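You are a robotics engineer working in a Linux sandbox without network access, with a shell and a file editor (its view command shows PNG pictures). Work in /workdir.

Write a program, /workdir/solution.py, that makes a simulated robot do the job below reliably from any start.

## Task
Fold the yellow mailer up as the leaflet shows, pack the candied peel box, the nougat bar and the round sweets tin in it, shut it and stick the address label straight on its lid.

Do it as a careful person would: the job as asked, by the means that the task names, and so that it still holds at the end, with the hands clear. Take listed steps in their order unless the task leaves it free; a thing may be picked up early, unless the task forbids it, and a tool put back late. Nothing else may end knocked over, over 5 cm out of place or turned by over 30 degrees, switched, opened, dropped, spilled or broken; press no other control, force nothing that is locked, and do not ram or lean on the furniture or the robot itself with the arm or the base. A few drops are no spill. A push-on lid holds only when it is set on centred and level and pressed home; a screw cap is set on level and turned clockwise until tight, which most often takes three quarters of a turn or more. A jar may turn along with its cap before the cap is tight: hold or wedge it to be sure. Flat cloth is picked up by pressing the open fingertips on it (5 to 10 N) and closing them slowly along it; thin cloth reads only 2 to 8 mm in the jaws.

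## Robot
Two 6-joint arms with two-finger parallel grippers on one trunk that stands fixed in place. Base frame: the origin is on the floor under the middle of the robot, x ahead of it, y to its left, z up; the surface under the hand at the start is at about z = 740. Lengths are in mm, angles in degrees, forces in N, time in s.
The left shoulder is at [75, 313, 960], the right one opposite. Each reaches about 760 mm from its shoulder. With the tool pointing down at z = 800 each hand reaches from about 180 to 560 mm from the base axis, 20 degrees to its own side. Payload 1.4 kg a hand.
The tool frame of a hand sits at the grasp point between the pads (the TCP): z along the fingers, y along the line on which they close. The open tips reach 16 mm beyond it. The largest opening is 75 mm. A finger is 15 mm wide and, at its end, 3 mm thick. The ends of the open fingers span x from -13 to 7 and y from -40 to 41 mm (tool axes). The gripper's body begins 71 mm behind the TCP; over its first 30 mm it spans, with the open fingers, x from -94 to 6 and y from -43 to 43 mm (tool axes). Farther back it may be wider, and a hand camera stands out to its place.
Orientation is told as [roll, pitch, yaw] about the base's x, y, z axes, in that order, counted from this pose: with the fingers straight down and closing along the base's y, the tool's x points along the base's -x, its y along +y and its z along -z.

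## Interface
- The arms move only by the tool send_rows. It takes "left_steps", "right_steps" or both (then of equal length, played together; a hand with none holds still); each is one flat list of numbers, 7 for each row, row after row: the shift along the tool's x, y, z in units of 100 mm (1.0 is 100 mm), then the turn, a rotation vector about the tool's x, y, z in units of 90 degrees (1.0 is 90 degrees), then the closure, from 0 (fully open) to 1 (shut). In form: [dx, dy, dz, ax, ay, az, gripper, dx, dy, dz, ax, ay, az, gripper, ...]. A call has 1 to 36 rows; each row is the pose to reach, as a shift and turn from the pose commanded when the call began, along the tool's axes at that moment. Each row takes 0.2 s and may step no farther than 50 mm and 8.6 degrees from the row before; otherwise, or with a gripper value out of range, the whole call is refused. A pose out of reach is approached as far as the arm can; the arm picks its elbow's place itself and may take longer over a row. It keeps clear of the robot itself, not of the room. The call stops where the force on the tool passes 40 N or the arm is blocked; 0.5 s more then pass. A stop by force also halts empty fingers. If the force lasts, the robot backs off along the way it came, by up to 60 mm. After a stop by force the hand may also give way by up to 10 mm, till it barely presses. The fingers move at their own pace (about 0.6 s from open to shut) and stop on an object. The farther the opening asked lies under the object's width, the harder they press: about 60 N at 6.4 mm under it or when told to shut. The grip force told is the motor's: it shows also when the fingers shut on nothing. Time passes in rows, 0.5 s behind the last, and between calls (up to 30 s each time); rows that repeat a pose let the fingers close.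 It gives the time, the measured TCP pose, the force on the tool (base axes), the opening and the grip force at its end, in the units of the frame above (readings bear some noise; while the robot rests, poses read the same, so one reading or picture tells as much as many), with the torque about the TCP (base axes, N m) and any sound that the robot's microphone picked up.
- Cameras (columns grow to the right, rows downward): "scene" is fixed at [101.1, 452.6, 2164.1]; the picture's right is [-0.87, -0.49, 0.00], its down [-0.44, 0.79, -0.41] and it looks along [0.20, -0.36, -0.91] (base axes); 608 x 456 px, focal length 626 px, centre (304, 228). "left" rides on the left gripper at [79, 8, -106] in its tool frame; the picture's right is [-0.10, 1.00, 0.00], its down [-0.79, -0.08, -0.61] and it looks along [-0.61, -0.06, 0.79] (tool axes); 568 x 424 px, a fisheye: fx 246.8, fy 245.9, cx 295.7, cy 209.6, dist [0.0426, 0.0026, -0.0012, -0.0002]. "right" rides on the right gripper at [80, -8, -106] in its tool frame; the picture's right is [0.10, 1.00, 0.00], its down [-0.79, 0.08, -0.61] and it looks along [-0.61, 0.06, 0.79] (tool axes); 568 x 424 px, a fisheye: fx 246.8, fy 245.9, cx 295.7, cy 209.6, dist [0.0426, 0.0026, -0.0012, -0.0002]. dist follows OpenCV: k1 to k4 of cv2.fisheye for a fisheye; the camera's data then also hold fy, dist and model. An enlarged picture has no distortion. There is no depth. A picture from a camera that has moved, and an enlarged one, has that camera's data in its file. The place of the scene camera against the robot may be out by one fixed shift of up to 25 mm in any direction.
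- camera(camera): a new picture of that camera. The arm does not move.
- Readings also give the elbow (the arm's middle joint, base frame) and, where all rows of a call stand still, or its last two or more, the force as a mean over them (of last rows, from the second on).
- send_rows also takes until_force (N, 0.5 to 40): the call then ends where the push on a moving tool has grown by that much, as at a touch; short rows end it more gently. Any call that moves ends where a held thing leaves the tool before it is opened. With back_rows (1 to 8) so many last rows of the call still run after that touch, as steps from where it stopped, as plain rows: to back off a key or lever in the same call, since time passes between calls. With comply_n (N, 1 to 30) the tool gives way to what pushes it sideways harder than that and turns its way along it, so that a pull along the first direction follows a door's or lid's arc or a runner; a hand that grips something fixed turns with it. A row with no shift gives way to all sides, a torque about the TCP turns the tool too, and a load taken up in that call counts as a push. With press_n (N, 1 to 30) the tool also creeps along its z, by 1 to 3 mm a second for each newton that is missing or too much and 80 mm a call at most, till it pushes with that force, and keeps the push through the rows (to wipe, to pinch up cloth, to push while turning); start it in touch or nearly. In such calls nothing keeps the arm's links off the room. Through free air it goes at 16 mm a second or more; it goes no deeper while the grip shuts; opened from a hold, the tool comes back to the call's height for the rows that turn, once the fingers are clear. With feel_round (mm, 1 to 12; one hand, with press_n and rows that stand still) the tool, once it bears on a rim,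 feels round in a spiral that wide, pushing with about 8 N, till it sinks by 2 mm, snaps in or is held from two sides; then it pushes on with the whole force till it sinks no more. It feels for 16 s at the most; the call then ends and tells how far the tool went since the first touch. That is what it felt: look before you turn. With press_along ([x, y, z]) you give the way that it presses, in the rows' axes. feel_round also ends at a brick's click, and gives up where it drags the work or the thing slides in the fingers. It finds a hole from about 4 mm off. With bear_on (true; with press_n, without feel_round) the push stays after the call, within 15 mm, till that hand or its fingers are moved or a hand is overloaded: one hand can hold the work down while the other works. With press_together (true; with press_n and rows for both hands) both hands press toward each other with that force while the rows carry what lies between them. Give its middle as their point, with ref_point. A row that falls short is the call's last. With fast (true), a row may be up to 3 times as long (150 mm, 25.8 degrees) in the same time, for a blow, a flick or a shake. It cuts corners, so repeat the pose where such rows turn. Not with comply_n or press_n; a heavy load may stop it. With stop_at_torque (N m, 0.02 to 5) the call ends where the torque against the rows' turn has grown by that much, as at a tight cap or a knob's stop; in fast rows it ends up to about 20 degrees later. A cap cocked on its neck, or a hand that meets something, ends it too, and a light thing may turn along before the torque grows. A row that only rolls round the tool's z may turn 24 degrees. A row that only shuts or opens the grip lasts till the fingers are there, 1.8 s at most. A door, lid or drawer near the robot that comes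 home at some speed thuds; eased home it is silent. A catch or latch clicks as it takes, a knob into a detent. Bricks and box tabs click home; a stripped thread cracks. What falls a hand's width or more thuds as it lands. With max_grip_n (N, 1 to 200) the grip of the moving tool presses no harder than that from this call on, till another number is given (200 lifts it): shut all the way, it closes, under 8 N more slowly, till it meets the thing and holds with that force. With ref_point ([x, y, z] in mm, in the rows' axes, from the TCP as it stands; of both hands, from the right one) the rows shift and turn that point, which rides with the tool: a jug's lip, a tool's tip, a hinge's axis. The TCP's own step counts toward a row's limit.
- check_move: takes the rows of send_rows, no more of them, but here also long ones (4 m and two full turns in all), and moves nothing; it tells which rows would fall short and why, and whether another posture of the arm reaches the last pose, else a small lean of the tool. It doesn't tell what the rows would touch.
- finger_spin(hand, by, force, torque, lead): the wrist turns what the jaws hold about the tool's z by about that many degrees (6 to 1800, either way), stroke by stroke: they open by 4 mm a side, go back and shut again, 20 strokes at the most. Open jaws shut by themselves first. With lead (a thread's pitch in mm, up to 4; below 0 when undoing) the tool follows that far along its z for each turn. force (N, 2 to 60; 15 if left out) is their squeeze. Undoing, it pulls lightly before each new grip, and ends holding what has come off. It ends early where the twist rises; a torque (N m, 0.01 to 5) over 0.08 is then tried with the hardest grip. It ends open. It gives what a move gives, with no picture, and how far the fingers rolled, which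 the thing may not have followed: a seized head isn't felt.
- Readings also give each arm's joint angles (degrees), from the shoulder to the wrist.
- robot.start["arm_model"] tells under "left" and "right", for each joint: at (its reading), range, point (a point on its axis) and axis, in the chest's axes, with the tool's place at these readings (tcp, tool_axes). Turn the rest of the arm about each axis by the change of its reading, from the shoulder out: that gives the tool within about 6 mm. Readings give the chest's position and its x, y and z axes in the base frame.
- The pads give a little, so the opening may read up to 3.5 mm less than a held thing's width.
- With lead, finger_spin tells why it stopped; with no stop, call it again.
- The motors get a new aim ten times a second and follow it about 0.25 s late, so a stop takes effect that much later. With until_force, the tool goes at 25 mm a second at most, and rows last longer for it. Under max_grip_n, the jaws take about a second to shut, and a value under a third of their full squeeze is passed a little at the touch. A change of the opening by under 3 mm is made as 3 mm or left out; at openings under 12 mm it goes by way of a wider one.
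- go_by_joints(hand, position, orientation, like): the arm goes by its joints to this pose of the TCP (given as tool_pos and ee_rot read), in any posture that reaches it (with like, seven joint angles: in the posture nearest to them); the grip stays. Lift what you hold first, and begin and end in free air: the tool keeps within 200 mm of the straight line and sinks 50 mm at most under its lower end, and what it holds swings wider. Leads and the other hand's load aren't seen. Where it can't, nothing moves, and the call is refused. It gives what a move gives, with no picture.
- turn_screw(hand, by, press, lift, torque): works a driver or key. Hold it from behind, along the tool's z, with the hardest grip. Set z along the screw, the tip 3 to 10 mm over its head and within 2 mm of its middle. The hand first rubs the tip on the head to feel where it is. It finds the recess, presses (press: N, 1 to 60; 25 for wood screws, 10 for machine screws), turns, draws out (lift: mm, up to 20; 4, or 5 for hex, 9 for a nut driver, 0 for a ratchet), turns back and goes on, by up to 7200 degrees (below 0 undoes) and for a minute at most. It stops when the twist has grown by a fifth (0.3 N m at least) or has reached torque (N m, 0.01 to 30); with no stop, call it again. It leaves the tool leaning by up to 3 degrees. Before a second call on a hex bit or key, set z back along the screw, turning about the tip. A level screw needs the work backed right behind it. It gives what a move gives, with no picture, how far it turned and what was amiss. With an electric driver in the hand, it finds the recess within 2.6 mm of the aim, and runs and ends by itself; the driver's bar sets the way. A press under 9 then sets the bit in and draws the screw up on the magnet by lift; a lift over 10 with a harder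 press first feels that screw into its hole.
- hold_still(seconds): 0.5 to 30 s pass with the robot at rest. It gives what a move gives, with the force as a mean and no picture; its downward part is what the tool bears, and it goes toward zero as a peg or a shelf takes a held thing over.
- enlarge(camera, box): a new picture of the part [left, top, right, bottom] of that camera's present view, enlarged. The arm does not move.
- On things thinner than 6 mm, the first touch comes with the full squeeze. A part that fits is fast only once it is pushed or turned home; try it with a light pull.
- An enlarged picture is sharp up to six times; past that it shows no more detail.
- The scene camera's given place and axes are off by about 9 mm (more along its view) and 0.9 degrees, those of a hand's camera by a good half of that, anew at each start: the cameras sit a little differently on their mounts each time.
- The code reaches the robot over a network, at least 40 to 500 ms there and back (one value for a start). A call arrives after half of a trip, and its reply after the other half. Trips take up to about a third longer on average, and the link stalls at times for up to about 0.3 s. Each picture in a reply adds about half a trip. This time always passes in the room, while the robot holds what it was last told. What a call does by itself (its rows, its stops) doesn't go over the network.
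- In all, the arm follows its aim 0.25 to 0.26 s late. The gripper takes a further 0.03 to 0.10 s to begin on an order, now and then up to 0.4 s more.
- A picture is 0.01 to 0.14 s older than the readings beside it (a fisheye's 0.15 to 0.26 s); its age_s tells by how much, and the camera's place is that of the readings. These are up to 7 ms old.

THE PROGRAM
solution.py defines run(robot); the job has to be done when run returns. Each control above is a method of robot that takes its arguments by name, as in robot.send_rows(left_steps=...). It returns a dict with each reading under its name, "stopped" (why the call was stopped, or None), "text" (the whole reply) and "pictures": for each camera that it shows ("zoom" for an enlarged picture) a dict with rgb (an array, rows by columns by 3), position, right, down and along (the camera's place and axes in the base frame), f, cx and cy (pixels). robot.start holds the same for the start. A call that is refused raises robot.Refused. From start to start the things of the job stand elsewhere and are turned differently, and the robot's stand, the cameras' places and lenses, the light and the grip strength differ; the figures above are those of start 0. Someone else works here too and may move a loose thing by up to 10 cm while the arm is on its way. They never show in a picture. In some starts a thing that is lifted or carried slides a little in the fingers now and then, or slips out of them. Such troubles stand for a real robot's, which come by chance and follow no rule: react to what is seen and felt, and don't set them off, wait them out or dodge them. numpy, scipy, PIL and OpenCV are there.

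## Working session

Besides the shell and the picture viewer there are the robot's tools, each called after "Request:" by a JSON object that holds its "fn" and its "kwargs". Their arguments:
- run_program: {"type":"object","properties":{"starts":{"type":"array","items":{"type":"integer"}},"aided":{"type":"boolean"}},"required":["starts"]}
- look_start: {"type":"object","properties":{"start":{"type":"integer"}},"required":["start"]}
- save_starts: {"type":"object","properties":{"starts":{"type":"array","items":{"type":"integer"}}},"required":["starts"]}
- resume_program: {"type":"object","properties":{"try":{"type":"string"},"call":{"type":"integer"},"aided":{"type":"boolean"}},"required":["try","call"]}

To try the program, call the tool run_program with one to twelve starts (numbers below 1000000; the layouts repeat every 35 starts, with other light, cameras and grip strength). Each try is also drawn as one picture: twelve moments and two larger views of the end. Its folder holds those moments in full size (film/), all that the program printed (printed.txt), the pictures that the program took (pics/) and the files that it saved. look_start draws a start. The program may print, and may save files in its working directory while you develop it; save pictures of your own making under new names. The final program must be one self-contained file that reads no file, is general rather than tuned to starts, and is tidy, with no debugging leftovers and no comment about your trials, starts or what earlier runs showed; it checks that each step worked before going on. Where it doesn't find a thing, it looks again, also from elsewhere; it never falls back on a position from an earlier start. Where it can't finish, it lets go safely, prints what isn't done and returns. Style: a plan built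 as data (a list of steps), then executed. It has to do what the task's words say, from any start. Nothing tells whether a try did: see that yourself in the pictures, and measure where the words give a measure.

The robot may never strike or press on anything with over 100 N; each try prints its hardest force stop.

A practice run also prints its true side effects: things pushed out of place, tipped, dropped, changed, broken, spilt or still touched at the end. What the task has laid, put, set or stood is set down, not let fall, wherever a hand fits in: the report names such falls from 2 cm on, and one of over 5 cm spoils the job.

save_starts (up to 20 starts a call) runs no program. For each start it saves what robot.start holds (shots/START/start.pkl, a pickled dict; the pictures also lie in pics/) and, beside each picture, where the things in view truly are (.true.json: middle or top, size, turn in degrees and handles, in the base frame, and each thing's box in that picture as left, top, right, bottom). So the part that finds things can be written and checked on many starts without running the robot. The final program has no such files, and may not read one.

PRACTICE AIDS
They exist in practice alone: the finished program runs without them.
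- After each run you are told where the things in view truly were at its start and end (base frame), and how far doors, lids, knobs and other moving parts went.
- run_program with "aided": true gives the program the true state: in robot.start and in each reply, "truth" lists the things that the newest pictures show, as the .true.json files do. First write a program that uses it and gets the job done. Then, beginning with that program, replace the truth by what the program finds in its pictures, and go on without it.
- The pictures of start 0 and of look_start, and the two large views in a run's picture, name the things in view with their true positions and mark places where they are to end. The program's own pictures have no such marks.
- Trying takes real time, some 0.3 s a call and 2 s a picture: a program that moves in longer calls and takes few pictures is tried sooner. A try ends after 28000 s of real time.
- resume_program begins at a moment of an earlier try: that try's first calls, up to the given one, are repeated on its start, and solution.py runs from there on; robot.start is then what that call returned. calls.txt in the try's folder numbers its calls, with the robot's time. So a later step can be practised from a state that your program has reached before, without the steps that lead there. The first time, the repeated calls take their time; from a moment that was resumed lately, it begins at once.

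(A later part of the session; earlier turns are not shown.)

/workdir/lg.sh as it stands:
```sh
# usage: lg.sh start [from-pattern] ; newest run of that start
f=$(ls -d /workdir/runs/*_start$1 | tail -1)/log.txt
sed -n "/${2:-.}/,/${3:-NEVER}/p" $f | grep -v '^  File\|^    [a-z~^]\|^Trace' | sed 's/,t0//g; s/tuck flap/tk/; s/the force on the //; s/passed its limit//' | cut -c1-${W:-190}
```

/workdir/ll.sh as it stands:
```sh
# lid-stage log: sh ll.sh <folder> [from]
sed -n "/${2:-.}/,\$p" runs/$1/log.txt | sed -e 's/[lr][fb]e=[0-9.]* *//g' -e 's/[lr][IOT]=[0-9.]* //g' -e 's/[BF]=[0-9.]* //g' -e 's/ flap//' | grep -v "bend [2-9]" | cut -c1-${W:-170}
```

Request:
{"fn": "run_program", "kwargs": {"starts": [1,3,4,7,8,10,11,13,14,17], "aided": true}}

```text
start 1: the program ran to its end; ended at 812 s after 349 calls; force stops 0; side effects: none; picture: runs/071_start1/film.png
truly, at the start (base frame, mm): yellow mailer middle [364.0, -58.0, 741.0], turned -70.0 degrees; candied peel box middle [401.0, 362.0, 757.0], turned -128.0 degrees; yellow mailer inside top [368.0, -56.0, 743.0], turned -70.0 degrees; nougat bar middle [467.0, 317.0, 757.0], turned -121.0 degrees; round sweets tin middle [335.0, 407.0, 757.0], turned -124.0 degrees; address label middle [409.0, -397.0, 815.0], turned -105.0 degrees; yellow mailer front wall middle [279.0, -88.0, 741.0], turned to 0.0 degrees (shut 90.0, open 0.0); yellow mailer right front ear middle [317.0, -190.0, 741.0], turned to -0.0 degrees (shut 90.0, open 0.0); yellow mailer right outer wall middle [407.0, -175.0, 741.0], turned to -0.0 degrees (shut 90.0, open 0.0); yellow mailer left front ear middle [243.0, 15.0, 741.0], turned to -0.0 degrees (shut 90.0, open 0.0); yellow mailer back wall middle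 [449.0, -27.0, 741.0], turned to -0.0 degrees (shut 90.0, open 0.0); yellow mailer right wall top middle [420.0, -213.0, 741.0], turned to 0.0 degrees (shut 90.0, open 0.0); yellow mailer left outer wall middle [322.0, 60.0, 741.0], turned to -0.0 degrees (shut 90.0, open 0.0); yellow mailer right back ear middle [485.0, -130.0, 741.0], turned to 0.0 degrees (shut 90.0, open 0.0); yellow mailer right inner wall middle [433.0, -250.0, 741.0], turned to 0.0 degrees (shut 90.0, open 0.0); yellow mailer left back ear middle [411.0, 75.0, 741.0], turned to 0.0 degrees (shut 90.0, open 0.0)
truly, at the end (base frame, mm): yellow mailer middle [401.0, 23.0, 741.0], turned -89.0 degrees; candied peel box middle [377.0, 370.0, 757.0], turned -127.0 degrees; yellow mailer inside top [405.0, 23.0, 743.0], turned -89.0 degrees; nougat bar middle [467.0, 317.0, 757.0], turned -121.0 degrees; round sweets tin middle [393.0, -14.0, 751.0], turned -73.0 degrees; address label middle [409.0, -397.0, 815.0], turned -105.0 degrees; order board middle [401.0, 362.0, 744.0], turned -124.0 degrees; yellow mailer left lid wing middle [455.0, 128.0, 866.0], turned to 1.4 degrees (shut 90.0, open 0.0); yellow mailer left wall top middle [399.0, 108.0, 815.0], turned to 87.6 degrees (shut 90.0, open 0.0); yellow mailer left outer wall middle [399.0, 111.0, 778.0], turned to 89.6 degrees (shut 90.0, open 0.0); yellow mailer left inner wall middle [399.0, 104.0, 779.0], turned to 91.8 degrees (shut 90.0, open 0.0); label feeder middle [451.0, -409.0, 777.0], turned -105.0 degrees; lemon-print tea towel middle [680.0, 278.0, 763.0], its own corners [[633.0, 389.0, 741.0], [685.0, 330.0, 741.0], [797.0, 236.0, 741.0], [610.0, 323.0, 741.0]], 19% lying open; yellow mailer lid middle [458.0, 24.0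, 867.0], turned to -0.9 degrees (shut 90.0, open 0.0); yellow mailer front wall middle [346.0, 22.0, 778.0], turned to 89.1 degrees (shut 90.0, open 0.0); yellow mailer tuck flap middle [461.0, 24.0, 952.0], turned to -0.9 degrees (shut 90.0, open 0.0)
truly, parts that move: yellow mailer front wall turns from 90 (shut) to 0 (open) degrees: 0 at the start, 0 to 137.3 on the way, 89.1 at the end; yellow mailer right front ear turns from 90 (shut) to 0 (open) degrees: -0 at the start, -3.3 to 163.1 on the way, 89.5 at the end; yellow mailer right outer wall turns from 90 (shut) to 0 (open) degrees: -0 at the start, -0.1 to 90.4 on the way, 89.6 at the end; yellow mailer left front ear turns from 90 (shut) to 0 (open) degrees: -0 at the start, -3.3 to 163.9 on the way, 89.5 at the end; yellow mailer back wall turns from 90 (shut) to 0 (open) degrees: -0 at the start, -0 to 137.7 on the way, 89.1 at the end; yellow mailer right wall top turns from 90 (shut) to 0 (open) degrees: 0 at the start, -0.3 to 89.9 on the way, 89.8 at the end; yellow mailer left outer wall turns from 90 (shut) to 0 (open) degrees: -0 at the start, -0 to 91.6 on the way, 89.6 at the end; yellow mailer right back ear turns from 90 (shut) to 0 (open) degrees: 0 at the start, -4.4 to 168.6 on the way, 89.5 at the end
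gave up 14 pack the candied peel box

start 3: the program ran to its end; ended at 699 s after 339 calls; force stops 3, the hardest at 50 N; side effects: parcel is still touched; parcel left side is still touched; parcel left inner is still touched; parcel left roll is still touched; picture: runs/071_start3/film.png
truly, at the start (base frame, mm): yellow mailer middle [444.0, -46.0, 741.0], turned -58.0 degrees; candied peel box middle [415.0, 360.0, 757.0], turned 104.0 degrees; yellow mailer inside top [448.0, -44.0, 743.0], turned -58.0 degrees; nougat bar middle [339.0, 335.0, 757.0], turned 111.0 degrees; round sweets tin middle [491.0, 385.0, 757.0], turned 108.0 degrees; address label middle [469.0, -386.0, 815.0], turned -90.0 degrees; order board middle [415.0, 360.0, 744.0], turned 108.0 degrees; yellow mailer left inner wall middle [335.0, 127.0, 741.0], turned to 0.0 degrees (shut 90.0, open 0.0); label feeder middle [512.0, -386.0, 777.0], turned -90.0 degrees; yellow mailer left wall top middle [356.0, 93.0, 741.0], turned to 0.0 degrees (shut 90.0, open 0.0); yellow mailer left outer wall middle [378.0, 60.0, 741.0], turned to -0.0 degrees (shut 90.0, open 0.0); yellow mailer left back ear middle [462.0, 94.0, 741.0], turned to 0.0 degrees (shut 90.0, open 0.0); yellow mailer right front ear middle [427.0, -186.0, 741.0], turned to -0.0 degrees (shut 90.0, open 0.0); yellow mailer left lid wing middle [540.0, 138.0, 741.0], turned to 0.0 degrees (shut 90.0, open 0.0); yellow mailer left front ear middle [311.0, -1.0, 741.0], turned to -0.0 degrees (shut 90.0, open 0.0); yellow mailer right inner wall middle [553.0, -218.0, 741.0], turned to 0.0 degrees (shut 90.0, open 0.0)
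truly, at the end (base frame, mm): yellow mailer middle [415.0, 12.0, 741.0], turned -90.0 degrees; candied peel box middle [415.0, 360.0, 757.0], turned 104.0 degrees; yellow mailer inside top [419.0, 12.0, 743.0], turned -90.0 degrees; round sweets tin middle [491.0, 385.0, 757.0], turned 108.0 degrees; address label middle [469.0, -386.0, 815.0], turned -90.0 degrees; yellow mailer left outer wall middle [415.0, 100.0, 778.0], turned to 90.3 degrees (shut 90.0, open 0.0); yellow mailer left inner wall middle [415.0, 94.0, 778.0], turned to 88.9 degrees (shut 90.0, open 0.0); yellow mailer left front ear middle [385.0, 97.0, 776.0], turned to 89.9 degrees (shut 90.0, open 0.0); yellow mailer right front ear middle [385.0, -74.0, 776.0], turned to 87.3 degrees (shut 90.0, open 0.0); yellow mailer right outer wall middle [415.0, -113.0, 741.0], turned to -0.0 degrees (shut 90.0, open 0.0); yellow mailer left back ear middle [446.0, 97.0, 777.0], turned to 89.9 degrees (shut 90.0, open 0.0); yellow mailer left wall top middle [415.0, 96.0, 814.0], turned to 91.5 degrees (shut 90.0, open 0.0); yellow mailer right back ear middle [471.0, -97.0, 777.0], turned to -2.2 degrees (shut 90.0, open 0.0); yellow mailer right wall top middle [415.0, -153.0, 742.0], turned to 2.7 degrees (shut 90.0, open 0.0); yellow mailer right inner wall middle [415.0, -170.0, 775.0], turned to 64.8 degrees (shut 90.0, open 0.0); yellow mailer front wall middle [361.0, 12.0, 778.0], turned to 91.0 degrees (shut 90.0, open 0.0)
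truly, parts that move: yellow mailer left inner wall turns from 90 (shut) to 0 (open) degrees: 0 at the start, 0 to 131.1 on the way, 88.9 at the end; yellow mailer left wall top turns from 90 (shut) to 0 (open) degrees: 0 at the start, -0.3 to 91.6 on the way, 91.5 at the end; yellow mailer left outer wall turns from 90 (shut) to 0 (open) degrees: -0 at the start, -0 to 91.1 on the way, 90.3 at the end; yellow mailer left back ear turns from 90 (shut) to 0 (open) degrees: 0 at the start, -5.5 to 160.8 on the way, 89.9 at the end; yellow mailer right front ear turns from 90 (shut) to 0 (open) degrees: -0 at the start, -5.5 to 162.1 on the way, 87.3 at the end; yellow mailer left lid wing turns from 90 (shut) to 0 (open) degrees: 0 at the start, 0 to 11.7 on the way, 1.3 at the end; yellow mailer left front ear turns from 90 (shut) to 0 (open) degrees: -0 at the start, -5.5 to 172 on the way, 89.9 at the end; yellow mailer right inner wall turns from 90 (shut) to 0 (open) degrees: 0 at the start, 0 to 127.5 on the way, 64.8 at the end
stopped 12 Trouble('the tabs of a side wall did not click into the base')

start 4: the program ran to its end; ended at 415 s after 187 calls; force stops 0; side effects: parcel is still touched; picture: runs/071_start4/film.png
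truly, at the start (base frame, mm): yellow mailer middle [312.0, 138.0, 741.0], turned -106.0 degrees; candied peel box middle [298.0, 523.0, 757.0], turned -96.0 degrees; yellow mailer inside top [316.0, 137.0, 743.0], turned -106.0 degrees; nougat bar middle [378.0, 520.0, 757.0], turned -89.0 degrees; round sweets tin middle [218.0, 526.0, 757.0], turned -92.0 degrees; address label middle [332.0, -235.0, 815.0], turned -85.0 degrees; yellow mailer right outer wall middle [278.0, 18.0, 741.0], turned to -0.0 degrees (shut 90.0, open 0.0); yellow mailer right wall top middle [267.0, -20.0, 741.0], turned to 0.0 degrees (shut 90.0, open 0.0); yellow mailer right inner wall middle [256.0, -58.0, 741.0], turned to 0.0 degrees (shut 90.0, open 0.0); yellow mailer right front ear middle [197.0, 58.0, 741.0], turned to -0.0 degrees (shut 90.0, open 0.0); yellow mailer right back ear middle [368.0, 9.0, 741.0], turned to 0.0 degrees (shut 90.0, open 0.0); yellow mailer front wall middle [226.0, 163.0, 741.0], turned to 0.0 degrees (shut 90.0, open 0.0); yellow mailer back wall middle [400.0, 114.0, 741.0], turned to -0.0 degrees (shut 90.0, open 0.0); order board middle [298.0, 523.0, 744.0], turned -92.0 degrees; yellow mailer right lid wing middle [456.0, -11.0, 741.0], turned to 0.0 degrees (shut 90.0, open 0.0); label feeder middle [375.0, -231.0, 777.0], turned -85.0 degrees
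truly, at the end (base frame, mm): yellow mailer middle [409.0, 143.0, 741.0], turned -92.0 degrees; candied peel box middle [298.0, 523.0, 757.0], turned -96.0 degrees; yellow mailer inside top [413.0, 143.0, 743.0], turned -92.0 degrees; nougat bar middle [378.0, 520.0, 757.0], turned -89.0 degrees; address label middle [332.0, -235.0, 815.0], turned -85.0 degrees; yellow mailer right outer wall middle [405.0, 18.0, 742.0], turned to 0.1 degrees (shut 90.0, open 0.0); yellow mailer right back ear middle [478.0, 32.0, 771.0], turned to -1.0 degrees (shut 90.0, open 0.0); yellow mailer back wall middle [482.0, 141.0, 773.0], turned to 59.3 degrees (shut 90.0, open 0.0); yellow mailer right front ear middle [336.0, 37.0, 773.0], turned to -1.3 degrees (shut 90.0, open 0.0); yellow mailer front wall middle [340.0, 146.0, 774.0], turned to 65.8 degrees (shut 90.0, open 0.0); yellow mailer right wall top middle [403.0, -22.0, 742.0], turned to 0.3 degrees (shut 90.0, open 0.0); yellow mailer right inner wall middle [402.0, -58.0, 755.0], turned to 22.0 degrees (shut 90.0, open 0.0); yellow mailer left front ear middle [365.0, 226.0, 783.0], turned to 97.9 degrees (shut 90.0, open 0.0); yellow mailer right lid wing middle [523.0, 35.0, 849.0], turned to 0.0 degrees (shut 90.0, open 0.0); yellow mailer lid middle [527.0, 139.0, 849.0], turned to 0.2 degrees (shut 90.0, open 0.0); yellow mailer left back ear middle [463.0, 231.0, 784.0], turned to 79.1 degrees (shut 90.0, open 0.0)
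truly, parts that move: yellow mailer right outer wall turns from 90 (shut) to 0 (open) degrees: -0 at the start, -0 to 0.1 on the way, 0.1 at the end; yellow mailer right wall top turns from 90 (shut) to 0 (open) degrees: 0 at the start, -0.1 to 0.8 on the way, 0.3 at the end; yellow mailer right inner wall turns from 90 (shut) to 0 (open) degrees: 0 at the start, 0 to 45.8 on the way, 22 at the end; yellow mailer right front ear turns from 90 (shut) to 0 (open) degrees: -0 at the start, -4 to 1.4 on the way, -1.3 at the end; yellow mailer right back ear turns from 90 (shut) to 0 (open) degrees: 0 at the start, -7.1 to 0 on the way, -1 at the end; yellow mailer front wall turns from 90 (shut) to 0 (open) degrees: 0 at the start, 0 to 137.8 on the way, 65.8 at the end; yellow mailer back wall turns from 90 (shut) to 0 (open) degrees: -0 at the start, -0 to 139.7 on the way, 59.3 at the end; yellow mailer right lid wing turns from 90 (shut) to 0 (open) degrees: 0 at the start, 0 to 0 on the way, 0 at the end
stopped 9 Trouble('the left arm is too short for its path')

start 7: the program ran to its end; ended at 1286 s after 533 calls; force stops 0; side effects: none; picture: runs/071_start7/film.png
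truly, at the start (base frame, mm): yellow mailer middle [415.0, -40.0, 741.0], turned -110.0 degrees; candied peel box middle [424.0, 333.0, 757.0], turned -99.0 degrees; yellow mailer inside top [419.0, -41.0, 743.0], turned -110.0 degrees; nougat bar middle [504.0, 326.0, 757.0], turned -92.0 degrees; round sweets tin middle [344.0, 341.0, 757.0], turned -95.0 degrees; address label middle [446.0, -431.0, 815.0], turned -78.0 degrees; label feeder middle [488.0, -422.0, 777.0], turned -78.0 degrees; yellow mailer right inner wall middle [345.0, -231.0, 741.0], turned to 0.0 degrees (shut 90.0, open 0.0); order board middle [424.0, 333.0, 744.0], turned -95.0 degrees; yellow mailer right wall top middle [359.0, -194.0, 741.0], turned to 0.0 degrees (shut 90.0, open 0.0); yellow mailer right outer wall middle [372.0, -157.0, 741.0], turned to -0.0 degrees (shut 90.0, open 0.0); yellow mailer right back ear middle [461.0, -173.0, 741.0], turned to 0.0 degrees (shut 90.0, open 0.0); yellow mailer right front ear middle [294.0, -111.0, 741.0], turned to -0.0 degrees (shut 90.0, open 0.0); yellow mailer right lid wing middle [547.0, -199.0, 741.0], turned to 0.0 degrees (shut 90.0, open 0.0)
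truly, at the end (base frame, mm): yellow mailer middle [409.0, 1.0, 741.0], turned -68.0 degrees; nougat bar middle [398.0, 5.0, 768.0], turned 113.0 degrees; address label middle [420.0, -18.0, 814.0], turned -68.0 degrees; order board middle [424.0, 333.0, 744.0], turned -95.0 degrees; label feeder middle [488.0, -422.0, 777.0], turned -78.0 degrees; yellow mailer left wall top middle [377.0, 80.0, 815.0], turned to 89.3 degrees (shut 90.0, open 0.0)
truly, parts that move: yellow mailer right inner wall turns from 90 (shut) to 0 (open) degrees: 0 at the start, 0 to 132.6 on the way, 90.1 at the end; yellow mailer right wall top turns from 90 (shut) to 0 (open) degrees: 0 at the start, -0.3 to 89.9 on the way, 89.4 at the end; yellow mailer right outer wall turns from 90 (shut) to 0 (open) degrees: -0 at the start, -0.1 to 90.4 on the way, 89.6 at the end; yellow mailer right back ear turns from 90 (shut) to 0 (open) degrees: 0 at the start, -6.7 to 152.6 on the way, 89.5 at the end; yellow mailer right front ear turns from 90 (shut) to 0 (open) degrees: -0 at the start, -0 to 163.5 on the way, 89.6 at the end; yellow mailer right lid wing turns from 90 (shut) to 0 (open) degrees: 0 at the start, 0 to 157.1 on the way, 92.8 at the end; yellow mailer left front ear turns from 90 (shut) to 0 (open) degrees: -0 at the start, -0 to 171.7 on the way, 89.9 at the end; yellow mailer front wall turns from 90 (shut) to 0 (open) degrees: 0 at the start, 0 to 131.4 on the way, 89.3 at the end
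all done

start 8: the program ran to its end; ended at 248 s after 114 calls; force stops 0; side effects: none; picture: runs/071_start8/film.png
truly, at the start (base frame, mm): yellow mailer middle [415.0, -6.0, 741.0], turned -105.0 degrees; candied peel box middle [537.0, 341.0, 757.0], turned -136.0 degrees; yellow mailer inside top [419.0, -7.0, 743.0], turned -105.0 degrees; nougat bar middle [596.0, 287.0, 757.0], turned -129.0 degrees; round sweets tin middle [478.0, 395.0, 757.0], turned -132.0 degrees; address label middle [448.0, -449.0, 815.0], turned -55.0 degrees; label feeder middle [483.0, -425.0, 777.0], turned -55.0 degrees; yellow mailer right inner wall middle [361.0, -203.0, 741.0], turned to 0.0 degrees (shut 90.0, open 0.0); yellow mailer right wall top middle [371.0, -165.0, 741.0], turned to 0.0 degrees (shut 90.0, open 0.0); order board middle [537.0, 341.0, 744.0], turned -132.0 degrees; yellow mailer right outer wall middle [382.0, -127.0, 741.0], turned to -0.0 degrees (shut 90.0, open 0.0); yellow mailer right front ear middle [300.0, -88.0, 741.0], turned to -0.0 degrees (shut 90.0, open 0.0); yellow mailer right back ear middle [472.0, -135.0, 741.0], turned to 0.0 degrees (shut 90.0, open 0.0)
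truly, at the end (base frame, mm): yellow mailer middle [357.0, -97.0, 78.0], turned -87.0 degrees; candied peel box middle [537.0, 341.0, 757.0], turned -136.0 degrees; yellow mailer inside top [360.0, -97.0, 80.0], turned -87.0 degrees; nougat bar middle [596.0, 287.0, 757.0], turned -129.0 degrees; round sweets tin middle [478.0, 395.0, 757.0], turned -132.0 degrees; address label middle [448.0, -449.0, 815.0], turned -55.0 degrees; label feeder middle [483.0, -425.0, 777.0], turned -55.0 degrees; order board middle [537.0, 341.0, 744.0], turned -132.0 degrees
truly, parts that move: yellow mailer right inner wall turns from 90 (shut) to 0 (open) degrees: 0 at the start, 0 to 48.1 on the way, 23.9 at the end; yellow mailer right wall top turns from 90 (shut) to 0 (open) degrees: 0 at the start, -0.3 to 0.3 on the way, -0.2 at the end; yellow mailer right outer wall turns from 90 (shut) to 0 (open) degrees: -0 at the start, -0.1 to 0.3 on the way, 0 at the end; yellow mailer right front ear turns from 90 (shut) to 0 (open) degrees: -0 at the start, -3.1 to -0 on the way, -1.3 at the end; yellow mailer right back ear turns from 90 (shut) to 0 (open) degrees: 0 at the start, 0 to 0.1 on the way, 0.1 at the end; yellow mailer left inner wall turns from 90 (shut) to 0 (open) degrees: 0 at the start, 0 to 46 on the way, 22.5 at the end; yellow mailer left front ear turns from 90 (shut) to 0 (open) degrees: -0 at the start, -0 to -0 on the way, 0 at the end; yellow mailer left outer wall turns from 90 (shut) to 0 (open) degrees: -0 at the start, -0 to -0 on the way, 0 at the end
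stopped 4 Trouble('the mailer is not to be seen')

start 10: the program ran to its end; ended at 1044 s after 519 calls; force stops 1, the hardest at 40 N; side effects: none; picture: runs/071_start10/film.png
truly, at the start (base frame, mm): yellow mailer middle [404.0, -48.0, 741.0], turned -58.0 degrees; candied peel box middle [423.0, 312.0, 757.0], turned -164.0 degrees; yellow mailer inside top [408.0, -46.0, 743.0], turned -58.0 degrees; nougat bar middle [449.0, 236.0, 757.0], turned -157.0 degrees; round sweets tin middle [396.0, 387.0, 757.0], turned -160.0 degrees; address label middle [345.0, -496.0, 815.0], turned -62.0 degrees; yellow mailer front wall middle [328.0, -96.0, 741.0], turned to 0.0 degrees (shut 90.0, open 0.0); yellow mailer right front ear middle [387.0, -188.0, 741.0], turned to -0.0 degrees (shut 90.0, open 0.0); yellow mailer left inner wall middle [295.0, 124.0, 741.0], turned to 0.0 degrees (shut 90.0, open 0.0); yellow mailer left front ear middle [271.0, -4.0, 741.0], turned to -0.0 degrees (shut 90.0, open 0.0); yellow mailer left wall top middle [316.0, 91.0, 741.0], turned to 0.0 degrees (shut 90.0, open 0.0); yellow mailer left outer wall middle [338.0, 57.0, 741.0], turned to -0.0 degrees (shut 90.0, open 0.0); yellow mailer right outer wall middle [471.0, -154.0, 741.0], turned to -0.0 degrees (shut 90.0, open 0.0); yellow mailer left back ear middle [422.0, 91.0, 741.0], turned to 0.0 degrees (shut 90.0, open 0.0); yellow mailer right wall top middle [492.0, -188.0, 741.0], turned to 0.0 degrees (shut 90.0, open 0.0); yellow mailer back wall middle [481.0, 0.0, 741.0], turned to -0.0 degrees (shut 90.0, open 0.0)
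truly, at the end (base frame, mm): yellow mailer middle [405.0, 12.0, 741.0], turned -64.0 degrees; nougat bar middle [395.0, 11.0, 768.0], turned 116.0 degrees; address label middle [414.0, -5.0, 814.0], turned -64.0 degrees; label feeder middle [383.0, -475.0, 777.0], turned -62.0 degrees; order board middle [423.0, 312.0, 744.0], turned -160.0 degrees; yellow mailer left wall top middle [367.0, 88.0, 815.0], turned to 88.5 degrees (shut 90.0, open 0.0); yellow mailer left outer wall middle [365.0, 91.0, 778.0], turned to 89.6 degrees (shut 90.0, open 0.0)
truly, parts that move: yellow mailer front wall turns from 90 (shut) to 0 (open) degrees: 0 at the start, 0 to 138.5 on the way, 89.3 at the end; yellow mailer right front ear turns from 90 (shut) to 0 (open) degrees: -0 at the start, -5.1 to 163 on the way, 89.7 at the end; yellow mailer left inner wall turns from 90 (shut) to 0 (open) degrees: 0 at the start, 0 to 126.6 on the way, 90.9 at the end; yellow mailer left front ear turns from 90 (shut) to 0 (open) degrees: -0 at the start, -5.1 to 171.9 on the way, 89.8 at the end; yellow mailer left wall top turns from 90 (shut) to 0 (open) degrees: 0 at the start, -0.4 to 90.3 on the way, 88.5 at the end; yellow mailer left outer wall turns from 90 (shut) to 0 (open) degrees: -0 at the start, -0 to 91.6 on the way, 89.6 at the end; yellow mailer right outer wall turns from 90 (shut) to 0 (open) degrees: -0 at the start, -0.1 to 90.4 on the way, 89.6 at the end; yellow mailer left back ear turns from 90 (shut) to 0 (open) degrees: 0 at the start, -6.7 to 151.2 on the way, 89.5 at the end
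all done

start 11: the program ran to its end; ended at 667 s after 282 calls; force stops 0; side effects: parcel is still touched; parcel left side is still touched; parcel left inner is still touched; picture: runs/071_start11/film.png
truly, at the start (base frame, mm): yellow mailer middle [340.0, 60.0, 741.0], turned -68.0 degrees; candied peel box middle [425.0, 488.0, 757.0], turned 107.0 degrees; yellow mailer inside top [344.0, 61.0, 743.0], turned -68.0 degrees; nougat bar middle [350.0, 459.0, 757.0], turned 114.0 degrees; round sweets tin middle [500.0, 516.0, 757.0], turned 111.0 degrees; address label middle [335.0, -306.0, 815.0], turned -115.0 degrees; yellow mailer front wall middle [256.0, 26.0, 741.0], turned to 0.0 degrees (shut 90.0, open 0.0); yellow mailer left front ear middle [217.0, 128.0, 741.0], turned to -0.0 degrees (shut 90.0, open 0.0); yellow mailer right front ear middle [298.0, -74.0, 741.0], turned to -0.0 degrees (shut 90.0, open 0.0); yellow mailer left outer wall middle [294.0, 176.0, 741.0], turned to -0.0 degrees (shut 90.0, open 0.0); yellow mailer right outer wall middle [386.0, -56.0, 741.0], turned to -0.0 degrees (shut 90.0, open 0.0); yellow mailer back wall middle [424.0, 93.0, 741.0], turned to -0.0 degrees (shut 90.0, open 0.0); yellow mailer left wall top middle [279.0, 213.0, 741.0], turned to 0.0 degrees (shut 90.0, open 0.0); yellow mailer right wall top middle [401.0, -93.0, 741.0], turned to 0.0 degrees (shut 90.0, open 0.0); yellow mailer left back ear middle [382.0, 194.0, 741.0], turned to 0.0 degrees (shut 90.0, open 0.0); yellow mailer right back ear middle [463.0, -8.0, 741.0], turned to 0.0 degrees (shut 90.0, open 0.0)
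truly, at the end (base frame, mm): yellow mailer middle [414.0, 37.0, 741.0], turned -98.0 degrees; candied peel box middle [425.0, 488.0, 757.0], turned 107.0 degrees; yellow mailer inside top [418.0, 37.0, 743.0], turned -98.0 degrees; nougat bar middle [350.0, 459.0, 757.0], turned 114.0 degrees; round sweets tin middle [500.0, 516.0, 757.0], turned 111.0 degrees; address label middle [335.0, -306.0, 815.0], turned -115.0 degrees; yellow mailer left inner wall middle [437.0, 196.0, 777.0], turned to 98.6 degrees (shut 90.0, open 0.0); yellow mailer left wall top middle [438.0, 200.0, 742.0], turned to 3.8 degrees (shut 90.0, open 0.0); yellow mailer left outer wall middle [432.0, 161.0, 741.0], turned to -0.0 degrees (shut 90.0, open 0.0); yellow mailer left front ear middle [376.0, 152.0, 777.0], turned to 16.6 degrees (shut 90.0, open 0.0); yellow mailer right outer wall middle [395.0, -86.0, 742.0], turned to 0.0 degrees (shut 90.0, open 0.0); yellow mailer front wall middle [353.0, 46.0, 777.0], turned to 78.7 degrees (shut 90.0, open 0.0); yellow mailer back wall middle [475.0, 28.0, 777.0], turned to 77.7 degrees (shut 90.0, open 0.0); yellow mailer right front ear middle [337.0, -62.0, 776.0], turned to -1.0 degrees (shut 90.0, open 0.0); yellow mailer right back ear middle [459.0, -80.0, 776.0], turned to -1.0 degrees (shut 90.0, open 0.0); yellow mailer left back ear middle [491.0, 136.0, 776.0], turned to -0.9 degrees (shut 90.0, open 0.0)
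truly, parts that move: yellow mailer front wall turns from 90 (shut) to 0 (open) degrees: 0 at the start, 0 to 138.6 on the way, 78.7 at the end; yellow mailer left front ear turns from 90 (shut) to 0 (open) degrees: -0 at the start, -5.3 to 44.9 on the way, 16.6 at the end; yellow mailer right front ear turns from 90 (shut) to 0 (open) degrees: -0 at the start, -5.3 to 1.4 on the way, -1 at the end; yellow mailer left outer wall turns from 90 (shut) to 0 (open) degrees: -0 at the start, -0.1 to 2.5 on the way, -0 at the end; yellow mailer right outer wall turns from 90 (shut) to 0 (open) degrees: -0 at the start, -0.1 to 0.2 on the way, 0 at the end; yellow mailer back wall turns from 90 (shut) to 0 (open) degrees: -0 at the start, -0 to 138.3 on the way, 77.7 at the end; yellow mailer left wall top turns from 90 (shut) to 0 (open) degrees: 0 at the start, -0.4 to 14 on the way, 3.8 at the end; yellow mailer right wall top turns from 90 (shut) to 0 (open) degrees: 0 at the start, -0.4 to 1.7 on the way, 0.4 at the end
stopped 10 Trouble('the tabs of a side wall did not click into the base')

start 13: the program ran to its end; ended at 988 s after 506 calls; force stops 1, the hardest at 40 N; side effects: none; picture: runs/071_start13/film.png
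truly, at the start (base frame, mm): yellow mailer middle [372.0, 76.0, 741.0], turned -75.0 degrees; candied peel box middle [433.0, 459.0, 757.0], turned -62.0 degrees; yellow mailer inside top [376.0, 77.0, 743.0], turned -75.0 degrees; nougat bar middle [501.0, 502.0, 757.0], turned -55.0 degrees; round sweets tin middle [365.0, 417.0, 757.0], turned -58.0 degrees; address label middle [346.0, -302.0, 815.0], turned -90.0 degrees; label feeder middle [389.0, -302.0, 777.0], turned -90.0 degrees; yellow mailer right inner wall middle [427.0, -121.0, 741.0], turned to 0.0 degrees (shut 90.0, open 0.0); order board middle [433.0, 459.0, 744.0], turned -58.0 degrees; yellow mailer right wall top middle [416.0, -83.0, 741.0], turned to 0.0 degrees (shut 90.0, open 0.0); yellow mailer right front ear middle [316.0, -53.0, 741.0], turned to -0.0 degrees (shut 90.0, open 0.0); yellow mailer right outer wall middle [406.0, -45.0, 741.0], turned to -0.0 degrees (shut 90.0, open 0.0); yellow mailer left inner wall middle [318.0, 272.0, 741.0], turned to 0.0 degrees (shut 90.0, open 0.0); blue t-shirt middle [691.0, -301.0, 776.0], its own corners (two of the hem, then the upper outer ends) [[612.0, -305.0, 745.0], [684.0, -297.0, 745.0], [740.0, -399.0, 745.0], [636.0, -224.0, 745.0]], the middle of its top edge [775.0, -324.0, 749.0], 20% lying open; t-shirt basket middle [688.0, -310.0, 775.0], turned -90.0 degrees; yellow mailer right back ear middle [487.0, -6.0, 741.0], turned to 0.0 degrees (shut 90.0, open 0.0)
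truly, at the end (base frame, mm): yellow mailer middle [405.0, 25.0, 741.0], turned -90.0 degrees; nougat bar middle [396.0, 28.0, 768.0], turned -89.0 degrees; address label middle [407.0, 13.0, 814.0], turned -90.0 degrees; label feeder middle [389.0, -302.0, 777.0], turned -90.0 degrees; order board middle [433.0, 460.0, 744.0], turned -58.0 degrees; yellow mailer left wall top middle [404.0, 110.0, 815.0], turned to 89.2 degrees (shut 90.0, open 0.0); yellow mailer left front ear middle [374.0, 110.0, 777.0], turned to 89.5 degrees (shut 90.0, open 0.0); yellow mailer left outer wall middle [404.0, 114.0, 778.0], turned to 89.6 degrees (shut 90.0, open 0.0); yellow mailer left inner wall middle [404.0, 107.0, 779.0], turned to 90.3 degrees (shut 90.0, open 0.0)
truly, parts that move: yellow mailer right inner wall turns from 90 (shut) to 0 (open) degrees: 0 at the start, 0 to 134.2 on the way, 90 at the end; yellow mailer right wall top turns from 90 (shut) to 0 (open) degrees: 0 at the start, -0.3 to 90.6 on the way, 89.5 at the end; yellow mailer right front ear turns from 90 (shut) to 0 (open) degrees: -0 at the start, -6.1 to 164 on the way, 89.7 at the end; yellow mailer right outer wall turns from 90 (shut) to 0 (open) degrees: -0 at the start, -0 to 90.4 on the way, 89.6 at the end; yellow mailer left inner wall turns from 90 (shut) to 0 (open) degrees: 0 at the start, 0 to 134.9 on the way, 90.3 at the end; yellow mailer right back ear turns from 90 (shut) to 0 (open) degrees: 0 at the start, -8.7 to 162.6 on the way, 89.5 at the end; yellow mailer left wall top turns from 90 (shut) to 0 (open) degrees: 0 at the start, -0.3 to 91.5 on the way, 89.2 at the end; yellow mailer left outer wall turns from 90 (shut) to 0 (open) degrees: -0 at the start, -0 to 90.4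 on the way, 89.6 at the end
all done

start 14: the program ran to its end; ended at 1038 s after 446 calls; force stops 1, the hardest at 40 N; side effects: none; picture: runs/071_start14/film.png
truly, at the start (base frame, mm): yellow mailer middle [435.0, -54.0, 741.0], turned -87.0 degrees; candied peel box middle [536.0, 330.0, 757.0], turned -19.0 degrees; yellow mailer inside top [439.0, -54.0, 743.0], turned -87.0 degrees; nougat bar middle [556.0, 408.0, 757.0], turned -12.0 degrees; round sweets tin middle [516.0, 253.0, 757.0], turned -15.0 degrees; address label middle [438.0, -421.0, 815.0], turned -90.0 degrees; yellow mailer right front ear middle [352.0, -168.0, 741.0], turned to -0.0 degrees (shut 90.0, open 0.0); yellow mailer front wall middle [345.0, -59.0, 741.0], turned to 0.0 degrees (shut 90.0, open 0.0); yellow mailer right outer wall middle [442.0, -179.0, 741.0], turned to -0.0 degrees (shut 90.0, open 0.0); yellow mailer right wall top middle [444.0, -219.0, 741.0], turned to 0.0 degrees (shut 90.0, open 0.0); yellow mailer left front ear middle [340.0, 50.0, 741.0], turned to -0.0 degrees (shut 90.0, open 0.0); yellow mailer right inner wall middle [446.0, -258.0, 741.0], turned to 0.0 degrees (shut 90.0, open 0.0); yellow mailer right back ear middle [530.0, -158.0, 741.0], turned to 0.0 degrees (shut 90.0, open 0.0); yellow mailer back wall middle [525.0, -49.0, 741.0], turned to -0.0 degrees (shut 90.0, open 0.0); yellow mailer left outer wall middle [428.0, 70.0, 741.0], turned to -0.0 degrees (shut 90.0, open 0.0); yellow mailer left wall top middle [426.0, 110.0, 741.0], turned to 0.0 degrees (shut 90.0, open 0.0)
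truly, at the end (base frame, mm): yellow mailer middle [399.0, 20.0, 741.0], turned -90.0 degrees; candied peel box middle [398.0, 49.0, 751.0], turned 0.0 degrees; yellow mailer inside top [403.0, 20.0, 743.0], turned -90.0 degrees; nougat bar middle [394.0, 19.0, 768.0], turned -91.0 degrees; round sweets tin middle [389.0, -12.0, 751.0], turned -12.0 degrees; address label middle [438.0, -421.0, 815.0], turned -90.0 degrees; label feeder middle [481.0, -421.0, 777.0], turned -90.0 degrees; order board middle [536.0, 330.0, 744.0], turned -15.0 degrees; yellow mailer left wall top middle [399.0, 105.0, 814.0], turned to 90.5 degrees (shut 90.0, open 0.0); yellow mailer left lid wing middle [428.0, 97.0, 867.0], turned to 90.8 degrees (shut 90.0, open 0.0); yellow mailer left front ear middle [370.0, 105.0, 776.0], turned to 89.5 degrees (shut 90.0, open 0.0); yellow mailer left outer wall middle [399.0, 109.0, 778.0], turned to 89.6 degrees (shut 90.0, open 0.0); yellow mailer left inner wall middle [399.0, 101.0, 779.0], turned to 89.0 degrees (shut 90.0, open 0.0)
truly, parts that move: yellow mailer right front ear turns from 90 (shut) to 0 (open) degrees: -0 at the start, -4.8 to 163.5 on the way, 89.5 at the end; yellow mailer front wall turns from 90 (shut) to 0 (open) degrees: 0 at the start, 0 to 138.3 on the way, 90.3 at the end; yellow mailer right outer wall turns from 90 (shut) to 0 (open) degrees: -0 at the start, -0 to 90.4 on the way, 89.6 at the end; yellow mailer right wall top turns from 90 (shut) to 0 (open) degrees: 0 at the start, -0.3 to 90 on the way, 89.8 at the end; yellow mailer left front ear turns from 90 (shut) to 0 (open) degrees: -0 at the start, -4.8 to 170.8 on the way, 89.5 at the end; yellow mailer right inner wall turns from 90 (shut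) to 0 (open) degrees: 0 at the start, 0 to 134.2 on the way, 89.7 at the end; yellow mailer right back ear turns from 90 (shut) to 0 (open) degrees: 0 at the start, -6.7 to 168.4 on the way, 89.5 at the end; yellow mailer back wall turns from 90 (shut) to 0 (open) degrees: -0 at the start, -0 to 139.4 on the way, 89.6 at the end
stopped 16 Trouble('the mailer is not to be seen')

start 17: the program ran to its end; ended at 670 s after 318 calls; force stops 0; side effects: parcel is still touched; parcel left roll is still touched; parcel left inner is still touched; parcel left front ear is still touched; picture: runs/071_start17/film.png
truly, at the start (base frame, mm): yellow mailer middle [339.0, 13.0, 741.0], turned -68.0 degrees; candied peel box middle [352.0, 367.0, 757.0], turned -109.0 degrees; yellow mailer inside top [343.0, 14.0, 743.0], turned -68.0 degrees; nougat bar middle [430.0, 346.0, 757.0], turned -102.0 degrees; round sweets tin middle [275.0, 388.0, 757.0], turned -105.0 degrees; address label middle [287.0, -336.0, 815.0], turned -120.0 degrees; yellow mailer front wall middle [255.0, -21.0, 741.0], turned to 0.0 degrees (shut 90.0, open 0.0); yellow mailer left inner wall middle [263.0, 202.0, 741.0], turned to 0.0 degrees (shut 90.0, open 0.0); yellow mailer left wall top middle [278.0, 166.0, 741.0], turned to 0.0 degrees (shut 90.0, open 0.0); yellow mailer right front ear middle [297.0, -121.0, 741.0], turned to -0.0 degrees (shut 90.0, open 0.0); yellow mailer left back ear middle [381.0, 147.0, 741.0], turned to 0.0 degrees (shut 90.0, open 0.0); yellow mailer left outer wall middle [293.0, 129.0, 741.0], turned to -0.0 degrees (shut 90.0, open 0.0); yellow mailer left front ear middle [216.0, 81.0, 741.0], turned to -0.0 degrees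 (shut 90.0, open 0.0); order board middle [352.0, 367.0, 744.0], turned -105.0 degrees; yellow mailer right outer wall middle [386.0, -103.0, 741.0], turned to -0.0 degrees (shut 90.0, open 0.0); yellow mailer left lid wing middle [466.0, 176.0, 741.0], turned to 0.0 degrees (shut 90.0, open 0.0)
truly, at the end (base frame, mm): yellow mailer middle [413.0, -31.0, 741.0], turned -93.0 degrees; candied peel box middle [352.0, 367.0, 757.0], turned -109.0 degrees; yellow mailer inside top [417.0, -31.0, 743.0], turned -93.0 degrees; nougat bar middle [430.0, 346.0, 757.0], turned -102.0 degrees; round sweets tin middle [275.0, 388.0, 757.0], turned -105.0 degrees; address label middle [287.0, -336.0, 815.0], turned -120.0 degrees; yellow mailer left inner wall middle [420.0, 128.0, 777.0], turned to 99.6 degrees (shut 90.0, open 0.0); yellow mailer left wall top middle [421.0, 134.0, 742.0], turned to 4.4 degrees (shut 90.0, open 0.0); yellow mailer left outer wall middle [419.0, 94.0, 741.0], turned to -0.0 degrees (shut 90.0, open 0.0); yellow mailer left front ear middle [362.0, 80.0, 777.0], turned to 14.7 degrees (shut 90.0, open 0.0); yellow mailer right outer wall middle [407.0, -156.0, 742.0], turned to 0.0 degrees (shut 90.0, open 0.0); yellow mailer front wall middle [351.0, -28.0, 777.0], turned to 77.7 degrees (shut 90.0, open 0.0); yellow mailer right front ear middle [346.0, -137.0, 776.0], turned to -0.9 degrees (shut 90.0, open 0.0); yellow mailer back wall middle [475.0, -34.0, 777.0], turned to 77.5 degrees (shut 90.0, open 0.0); yellow mailer right back ear middle [469.0, -143.0, 776.0], turned to -0.9 degrees (shut 90.0, open 0.0); yellow mailer left back ear middle [479.0, 75.0, 776.0], turned to 1.3 degrees (shut 90.0, open 0.0)
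truly, parts that move: yellow mailer front wall turns from 90 (shut) to 0 (open) degrees: 0 at the start, 0 to 139.7 on the way, 77.7 at the end; yellow mailer left inner wall turns from 90 (shut) to 0 (open) degrees: 0 at the start, 0 to 121.5 on the way, 99.6 at the end; yellow mailer left wall top turns from 90 (shut) to 0 (open) degrees: 0 at the start, -0.9 to 13.9 on the way, 4.4 at the end; yellow mailer right front ear turns from 90 (shut) to 0 (open) degrees: -0 at the start, -6.7 to 1.4 on the way, -0.9 at the end; yellow mailer left back ear turns from 90 (shut) to 0 (open) degrees: 0 at the start, -5.5 to 10.9 on the way, 1.3 at the end; yellow mailer left outer wall turns from 90 (shut) to 0 (open) degrees: -0 at the start, -0.1 to 2.6 on the way, -0 at the end; yellow mailer left front ear turns from 90 (shut) to 0 (open) degrees: -0 at the start, -6.7 to 41.6 on the way, 14.7 at the end; yellow mailer right outer wall turns from 90 (shut) to 0 (open) degrees: -0 at the start, -0 to 0.4 on the way, 0 at the end
stopped 10 Trouble('a hand met something in its way')
```

```bash
cd /workdir; echo "--- 8"; W=150 sh lg.sh 8 "== 3" | head -14; for s in 11 17; do echo "--- $s"; W=165 sh lg.sh $s "== 8" "== 9" | head -22; done
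```

```text
--- 8
== 3 lift the right side flap call 100 t=216.8 box=339,-45,-91 lI=22 rI=24
101 SEE 0.86 x=348 y=-29 yaw=-89 | box=339,-45,-91 lI=22 rI=24
104 down r:(47,-86,-14) e(2,-7,-16) L(-0,-0) w74.9 f3 | box=310,-35,-83,t47 rI=24 
   !105 send_rows None ['heard: thud']
105 shut r:(40,-56,-21) e(-5,0,-24) L(2,-2) w44.6 f2 | box=358,-97,-88,t14 
106 top 10 r:(35,-44,-25) e(-10,12,-28) L(3,8) w0.0 f1 | box=357,-97,-87,t15 
110 SEE 0.00 x=321 y=-3 yaw=-77 F=-4 | box=357,-97,-87,t15
112 SEE 0.02 x=131 y=46 yaw=-42 F=10 | box=357,-97,-87,t15
114 SEE 0.03 x=47 y=-22 yaw=-64 F=35 | box=357,-97,-87,t15
FAILED 4 Traceback (most recent call last):
       ~~~~^^^^^^^^^^^^
           ~~~^^^^^^^^^^^^^^^^^^^^^^^^^
ctl.Trouble: the mailer is not to be seen

--- 11
== 8 fold the front wall up call 150 t=378.8 box=405,59,-92 lI=21 rI=19
161 bend 40 F 1.6 l:(-105,-49,24) e(10,-9,-5) L(-49,-9) w0.0 f3 | B=76 F=83 box=405,58,-92 lI=21 lfe=45 
162 bend 80 F 1.6 l:(-85,-60,24) e(12,-34,-7) L(-49,-10) w0.0 f7 | B=76 F=94 box=405,58,-92 lI=21 lfe=43 
163 bend 120 F 1.5 l:(-81,-58,19) e(-7,-30,-12) L(-45,-13) w0.0 f16 | B=76 F=94 box=406,55,-93 lI=21 lfe=40 
164 bend 158 F 1.5 l:(-61,-65,14) e(-6,-25,-10) L(-45,-14) w0.0 f17 | B=75 F=94 box=408,48,-93 lfe=43 
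166 ear off l:(-162,-8,80) e(13,-8,-5) L(-51,-3) w0.0 f4 | B=75 F=83 box=412,47,-96 lI=21 lfe=21 
   miss 167 {'left': array([10., 19.,  2.])}
170 bend 40 F 1.6 l:(-109,31,24) e(6,-12,-6) L(-50,-1) w0.0 f4 | B=75 F=83 box=412,47,-96 lI=21 lfe=21 
171 bend 80 F 1.5 l:(-90,23,32) e(7,-7,-2) L(-49,-21) w0.0 f3 | B=75 F=83 box=412,47,-96 lI=21 lfe=21 
172 bend 120 F 1.5 l:(-70,30,33) e(4,-1,-1) L(-45,-34) w0.0 f3 | B=75 F=83 box=412,47,-96 lfe=21 
173 bend 158 F 1.5 l:(-54,49,28) e(1,6,3) L(-42,-40) w0.0 f2 | B=75 F=83 box=412,47,-96 lfe=21 
175 ear off l:(-174,-1,81) e(1,-1,-4) L(-49,-6) w0.0 f4 | B=75 F=82 box=412,47,-96 lI=21 lfe=21 
177 SEE 0.38 x=411 y=54 yaw=-94 F=74 B=76 lfe=28 lbe=3 | B=75 F=82 box=412,47,-96 lI=21 rI=19
179 B upright l:(-65,60,93) e(1,3,-7) L(-50,4) w0.0 f7 | B=91 F=82 box=412,47,-96 lW=5.3 lid=-4.1 
180 off l:(-200,-22,97) e(5,-2,-3) L(-51,7) w0.0 f4 | B=80 F=82 box=412,47,-96 lI=21 lfe=21 
183 F upright l:(-53,-58,55) e(2,-2,-0) L(-28,-14) w0.0 f5 | B=79 F=94 box=412,47,-96 lfe=21 
184 off l:(-215,-59,101) e(0,1,1) L(-28,-15) w0.0 f3 | B=79 F=83 box=412,47,-96 lI=21 lfe=21 
185 SEE 0.60 x=410 y=54 yaw=-95 F=83 B=79 | B=79 F=83 box=412,47,-96 lI=21 lfe=21
== 9 fold the left ears in call 185 t=453.6 B=79 F=83 box=412,47,-96 lI=21 lfe=21
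--- 17
== 8 fold the front wall up call 201 t=452.6 box=403,-16,-90 lI=22 rI=22
210 bend 40 F 1.6 l:(-114,-43,25) e(1,-3,-4) L(-49,-12) w0.0 f2 | B=76 F=91 box=403,-16,-90 lI=22 lfe=32 
211 bend 80 F 1.6 l:(-96,-46,26) e(1,-20,-5) L(-49,-14) w0.0 f4 | B=76 F=94 box=403,-16,-90 lI=22 lfe=41 
212 bend 120 F 1.6 l:(-81,-56,22) e(-7,-28,-9) L(-47,-12) w0.0 f13 | B=76 F=94 box=404,-17,-90 lI=22 lfe=42 
213 bend 158 F 1.5 l:(-72,-56,14) e(-17,-16,-10) L(-46,-16) w0.0 f16 | B=76 F=94 box=406,-20,-91 lI=22 lfe=40 
215 ear off l:(-173,14,88) e(2,14,3) L(-49,-10) w0.0 f2 | B=76 F=83 box=409,-22,-94 lI=22 lfe=20 
222 bend 40 F 1.6 l:(-104,31,26) e(11,-12,-4) L(-51,-2) w0.0 f4 | B=76 F=83 box=409,-22,-94 lI=22 lfe=20 
223 bend 80 F 1.5 l:(-83,21,36) e(14,-9,2) L(-50,-21) w0.0 f3 | B=76 F=83 box=409,-22,-94 lI=22 lfe=20 
224 bend 120 F 1.5 l:(-61,30,38) e(13,-1,4) L(-47,-35) w0.0 f4 | B=76 F=83 box=409,-22,-94 lfe=20 
225 bend 158 F 1.5 l:(-45,47,34) e(10,4,9) L(-44,-40) w0.0 f3 | B=76 F=83 box=409,-22,-94 lfe=20 
227 ear off l:(-166,7,82) e(9,7,-3) L(-50,-8) w0.0 f2 | B=76 F=83 box=409,-22,-94 lI=22 lfe=20 
229 SEE 0.50 x=407 y=-31 yaw=-95 F=73 B=77 lfe=87 lbe=8 | B=76 F=83 box=409,-22,-94 lI=22 rI=22
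231 B upright l:(-60,63,98) e(6,6,-2) L(-51,3) w0.0 f5 | B=88 F=83 box=407,-21,-92 lW=10 lid=-3.8 tk=-2.6 
232 off l:(-197,-23,98) e(8,-3,-2) L(-51,6) w0.0 f2 | B=80 F=83 box=407,-21,-92 lI=22 lfe=20 
235 F upright l:(-52,-60,57) e(3,-4,2) L(-29,-14) w0.0 f5 | B=79 F=94 box=407,-21,-92 lfe=20 
236 off l:(-214,-61,99) e(1,-1,-1) L(-28,-15) w0.0 f3 | B=79 F=83 box=407,-21,-92 lI=22 lfe=20 
237 SEE 0.80 x=402 y=-29 yaw=-94 F=81 B=78 | B=79 F=83 box=407,-21,-92 lI=22 lfe=20
== 9 fold the left ears in call 237 t=520.7 B=79 F=83 box=407,-21,-92 lI=22 lfe=20
```

```bash
cd /workdir; echo "--- 1"; W=170 sh ll.sh 071_start1 "== 13" | sed 's/box=[^ ]*//' | head -14; echo "--- 3";  W=170 sh lg.sh 3 "== 10" "== 11" | sed 's/l[IOT]=[0-9]* //g; s/l[fb]e=[0-9]* //g'; echo "--- 14"; sh ll.sh 071_start14 "wing off" | grep SEE; echo "--- 4"; W=150 sh lg.sh 4 "== 3" | grep -v "bend\|SEE\|under\|dwelt\|beside\| off\| top " | head -16
```

```text
--- 1
== 13 pack the round sweets tin call 323 t=759.0  
326 THING find scene el box 0.91 399,348,766,-130 | 401,362,749-766,y-128,t0
331 THING hover el box 0.90 402,359,759,-129 | 401,362,749-766,y-128,t0
334 down l:(8,-2,23) e(1,-2,21) L(28,0) w72.0 f29 |  372,370,749-766,y-128,t0
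FAILED 14 pack the candied peel box
338 THING find scene el box 0.92 371,357,766,-130 | 372,370,749-766,y-128,t0
342 THING hover el box 0.90 373,367,759,-130 | 372,370,749-766,y-128,t0
345 down l:(11,-5,9) e(4,-5,7) L(27,1) w71.8 f16 |  372,370,749-766,y-128,t0
347 shut l:(5,-1,9) e(-2,-1,2) L(29,0) w49.2 f1 |  371,372,749-766,y-128,t0
   !348 send_rows stopped in row 7 (left hand): the held thing left the tool; the commanded pose is now the measured one []
FAILED 14 pack the candied peel box
--- 3
== 10 roll and lock the left side wall call 223 t=484.9 B=88 F=88 box=414,11,-91 lfe=90
227 bend 40 F 1.6 r:(113,-37,27) e(-2,0,-0) L(50,-12) w0.0 f4 | F=88 box=415,12,-91 rI=22 rfe=38 
228 bend 80 F 1.6 r:(94,-28,29) e(-3,-4,0) L(49,-18) w0.0 f3 | F=88 box=415,12,-91 rfe=68 
229 bend 120 F 1.6 r:(73,-27,28) e(-1,-2,-1) L(49,-20) w0.0 f3 | F=88 box=415,12,-91 rfe=121 
230 bend 158 F 1.6 r:(56,-36,24) e(1,2,2) L(49,-21) w0.0 f4 | F=88 box=415,12,-91 rfe=162 
232 ear off r:(172,12,87) e(-3,12,2) L(50,-10) w0.0 f3 | B=88 F=88 box=415,12,-91 rI=22 
239 bend 40 F 1.6 r:(115,25,16) e(0,-12,-11) L(49,-1) w0.0 f4 | box=415,12,-91 rI=22 rbe=13 rfe=92 
240 bend 80 F 1.5 r:(94,18,24) e(-3,-6,-5) L(49,-21) w0.0 f2 | box=415,12,-90 rI=22 rbe=12 rfe=92 
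241 bend 120 F 1.5 r:(72,27,27) e(-2,2,-2) L(45,-35) w0.0 f3 | B=88 box=415,12,-90 rbe=11 rfe=92 
242 bend 158 F 1.5 r:(55,45,25) e(0,7,3) L(42,-40) w0.0 f5 | B=88 F=88 box=415,12,-90 rbe=-11 rfe=92 
244 ear off r:(175,11,81) e(0,11,-4) L(50,-9) w0.0 f2 | B=88 F=88 box=415,12,-90 rI=22 
246 SEE 0.73 x=404 y=21 yaw=-89 B=87 rfe=35 rbe=30 | B=88 F=88 box=415,12,-90 rfe=92
== 11 fold the right ears in call 246 t=524.5 B=88 F=88 box=415,12,-90 rfe=92
--- 14
442 SEE 0.21 x=404 y=15 yaw=-91 lid=-1 tuck=73 lW=84 rW=100 | box=399,20,-90,t0 lW=91 
444 SEE 0.09 x=404 y=15 yaw=-91 lid=0 tuck=65 lW=84 rW=97 | box=399,20,-90,t0 lW=91 
446 SEE 0.13 x=404 y=15 yaw=-91 lid=0 tuck=65 lW=84 rW=97 | box=399,20,-90,t0 lW=91 
--- 4
== 3 lift the right side flap call 83 t=155.7 box=337,145,-95 lI=22
88 pressed l:(-146,61,1) e(-3,3,1) L(-0,-1) w0.0 f5 r:(155,-67,2) e(12,-10,2) L(-2,2) w0.0 f8 | box=337,145,-95 lI=22 rI=22 
89 lag l:(-143,54,-0) e(0,-4,-0) L(-0,1) w0.0 f5 r:(147,-70,1) e(4,-12,1) L(-0,2) w0.0 f9 | box=345,147,-92 lI=22 rI=22 
90 slid l:(-143,54,0) e(1,-4,-1) L(-0,1) w0.0 f1 r:(145,-68,1) e(2,-10,0) L(0,2) w0.0 f4 | box=345,147,-92 lI=22 rI=22 
99 down l:(-49,-83,4) e(-4,-4,2) L(1,-1) w74.5 f19 | box=345,146,-92 lI=22 
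100 shut l:(-48,-54,5) e(-3,2,2) L(1,-3) w64.2 f25 | box=344,146,-92 lI=22 
== 4 lift the front wall call 105 t=200.6 F=21 box=345,146,-92 lI=22
112 down l:(-107,79,3) e(1,4,1) L(-0,1) w74.8 f19 | F=21 box=345,146,-92 lI=22 
113 shut l:(-109,49,3) e(-1,-3,0) L(0,3) w68.5 f26 | F=21 box=345,146,-92 lI=22 
== 5 lift the back wall call 119 t=230.7 B=12 F=21 box=344,146,-92,t10 lI=22
== 6 fold the back wall up call 133 t=288.6 box=343,146,-92 lI=22
== 7 make room at the front wall call 142 t=305.6 F=21 box=408,144,-92 lI=20
== 8 fold the front wall up call 155 t=361.9 F=82 box=409,144,-92 lI=20
   miss 174 {'left': array([ 6., 16.,  9.])}
FAILED 9 Traceback (most recent call last):
       ~~~~^^^^^^^^^^^^
```

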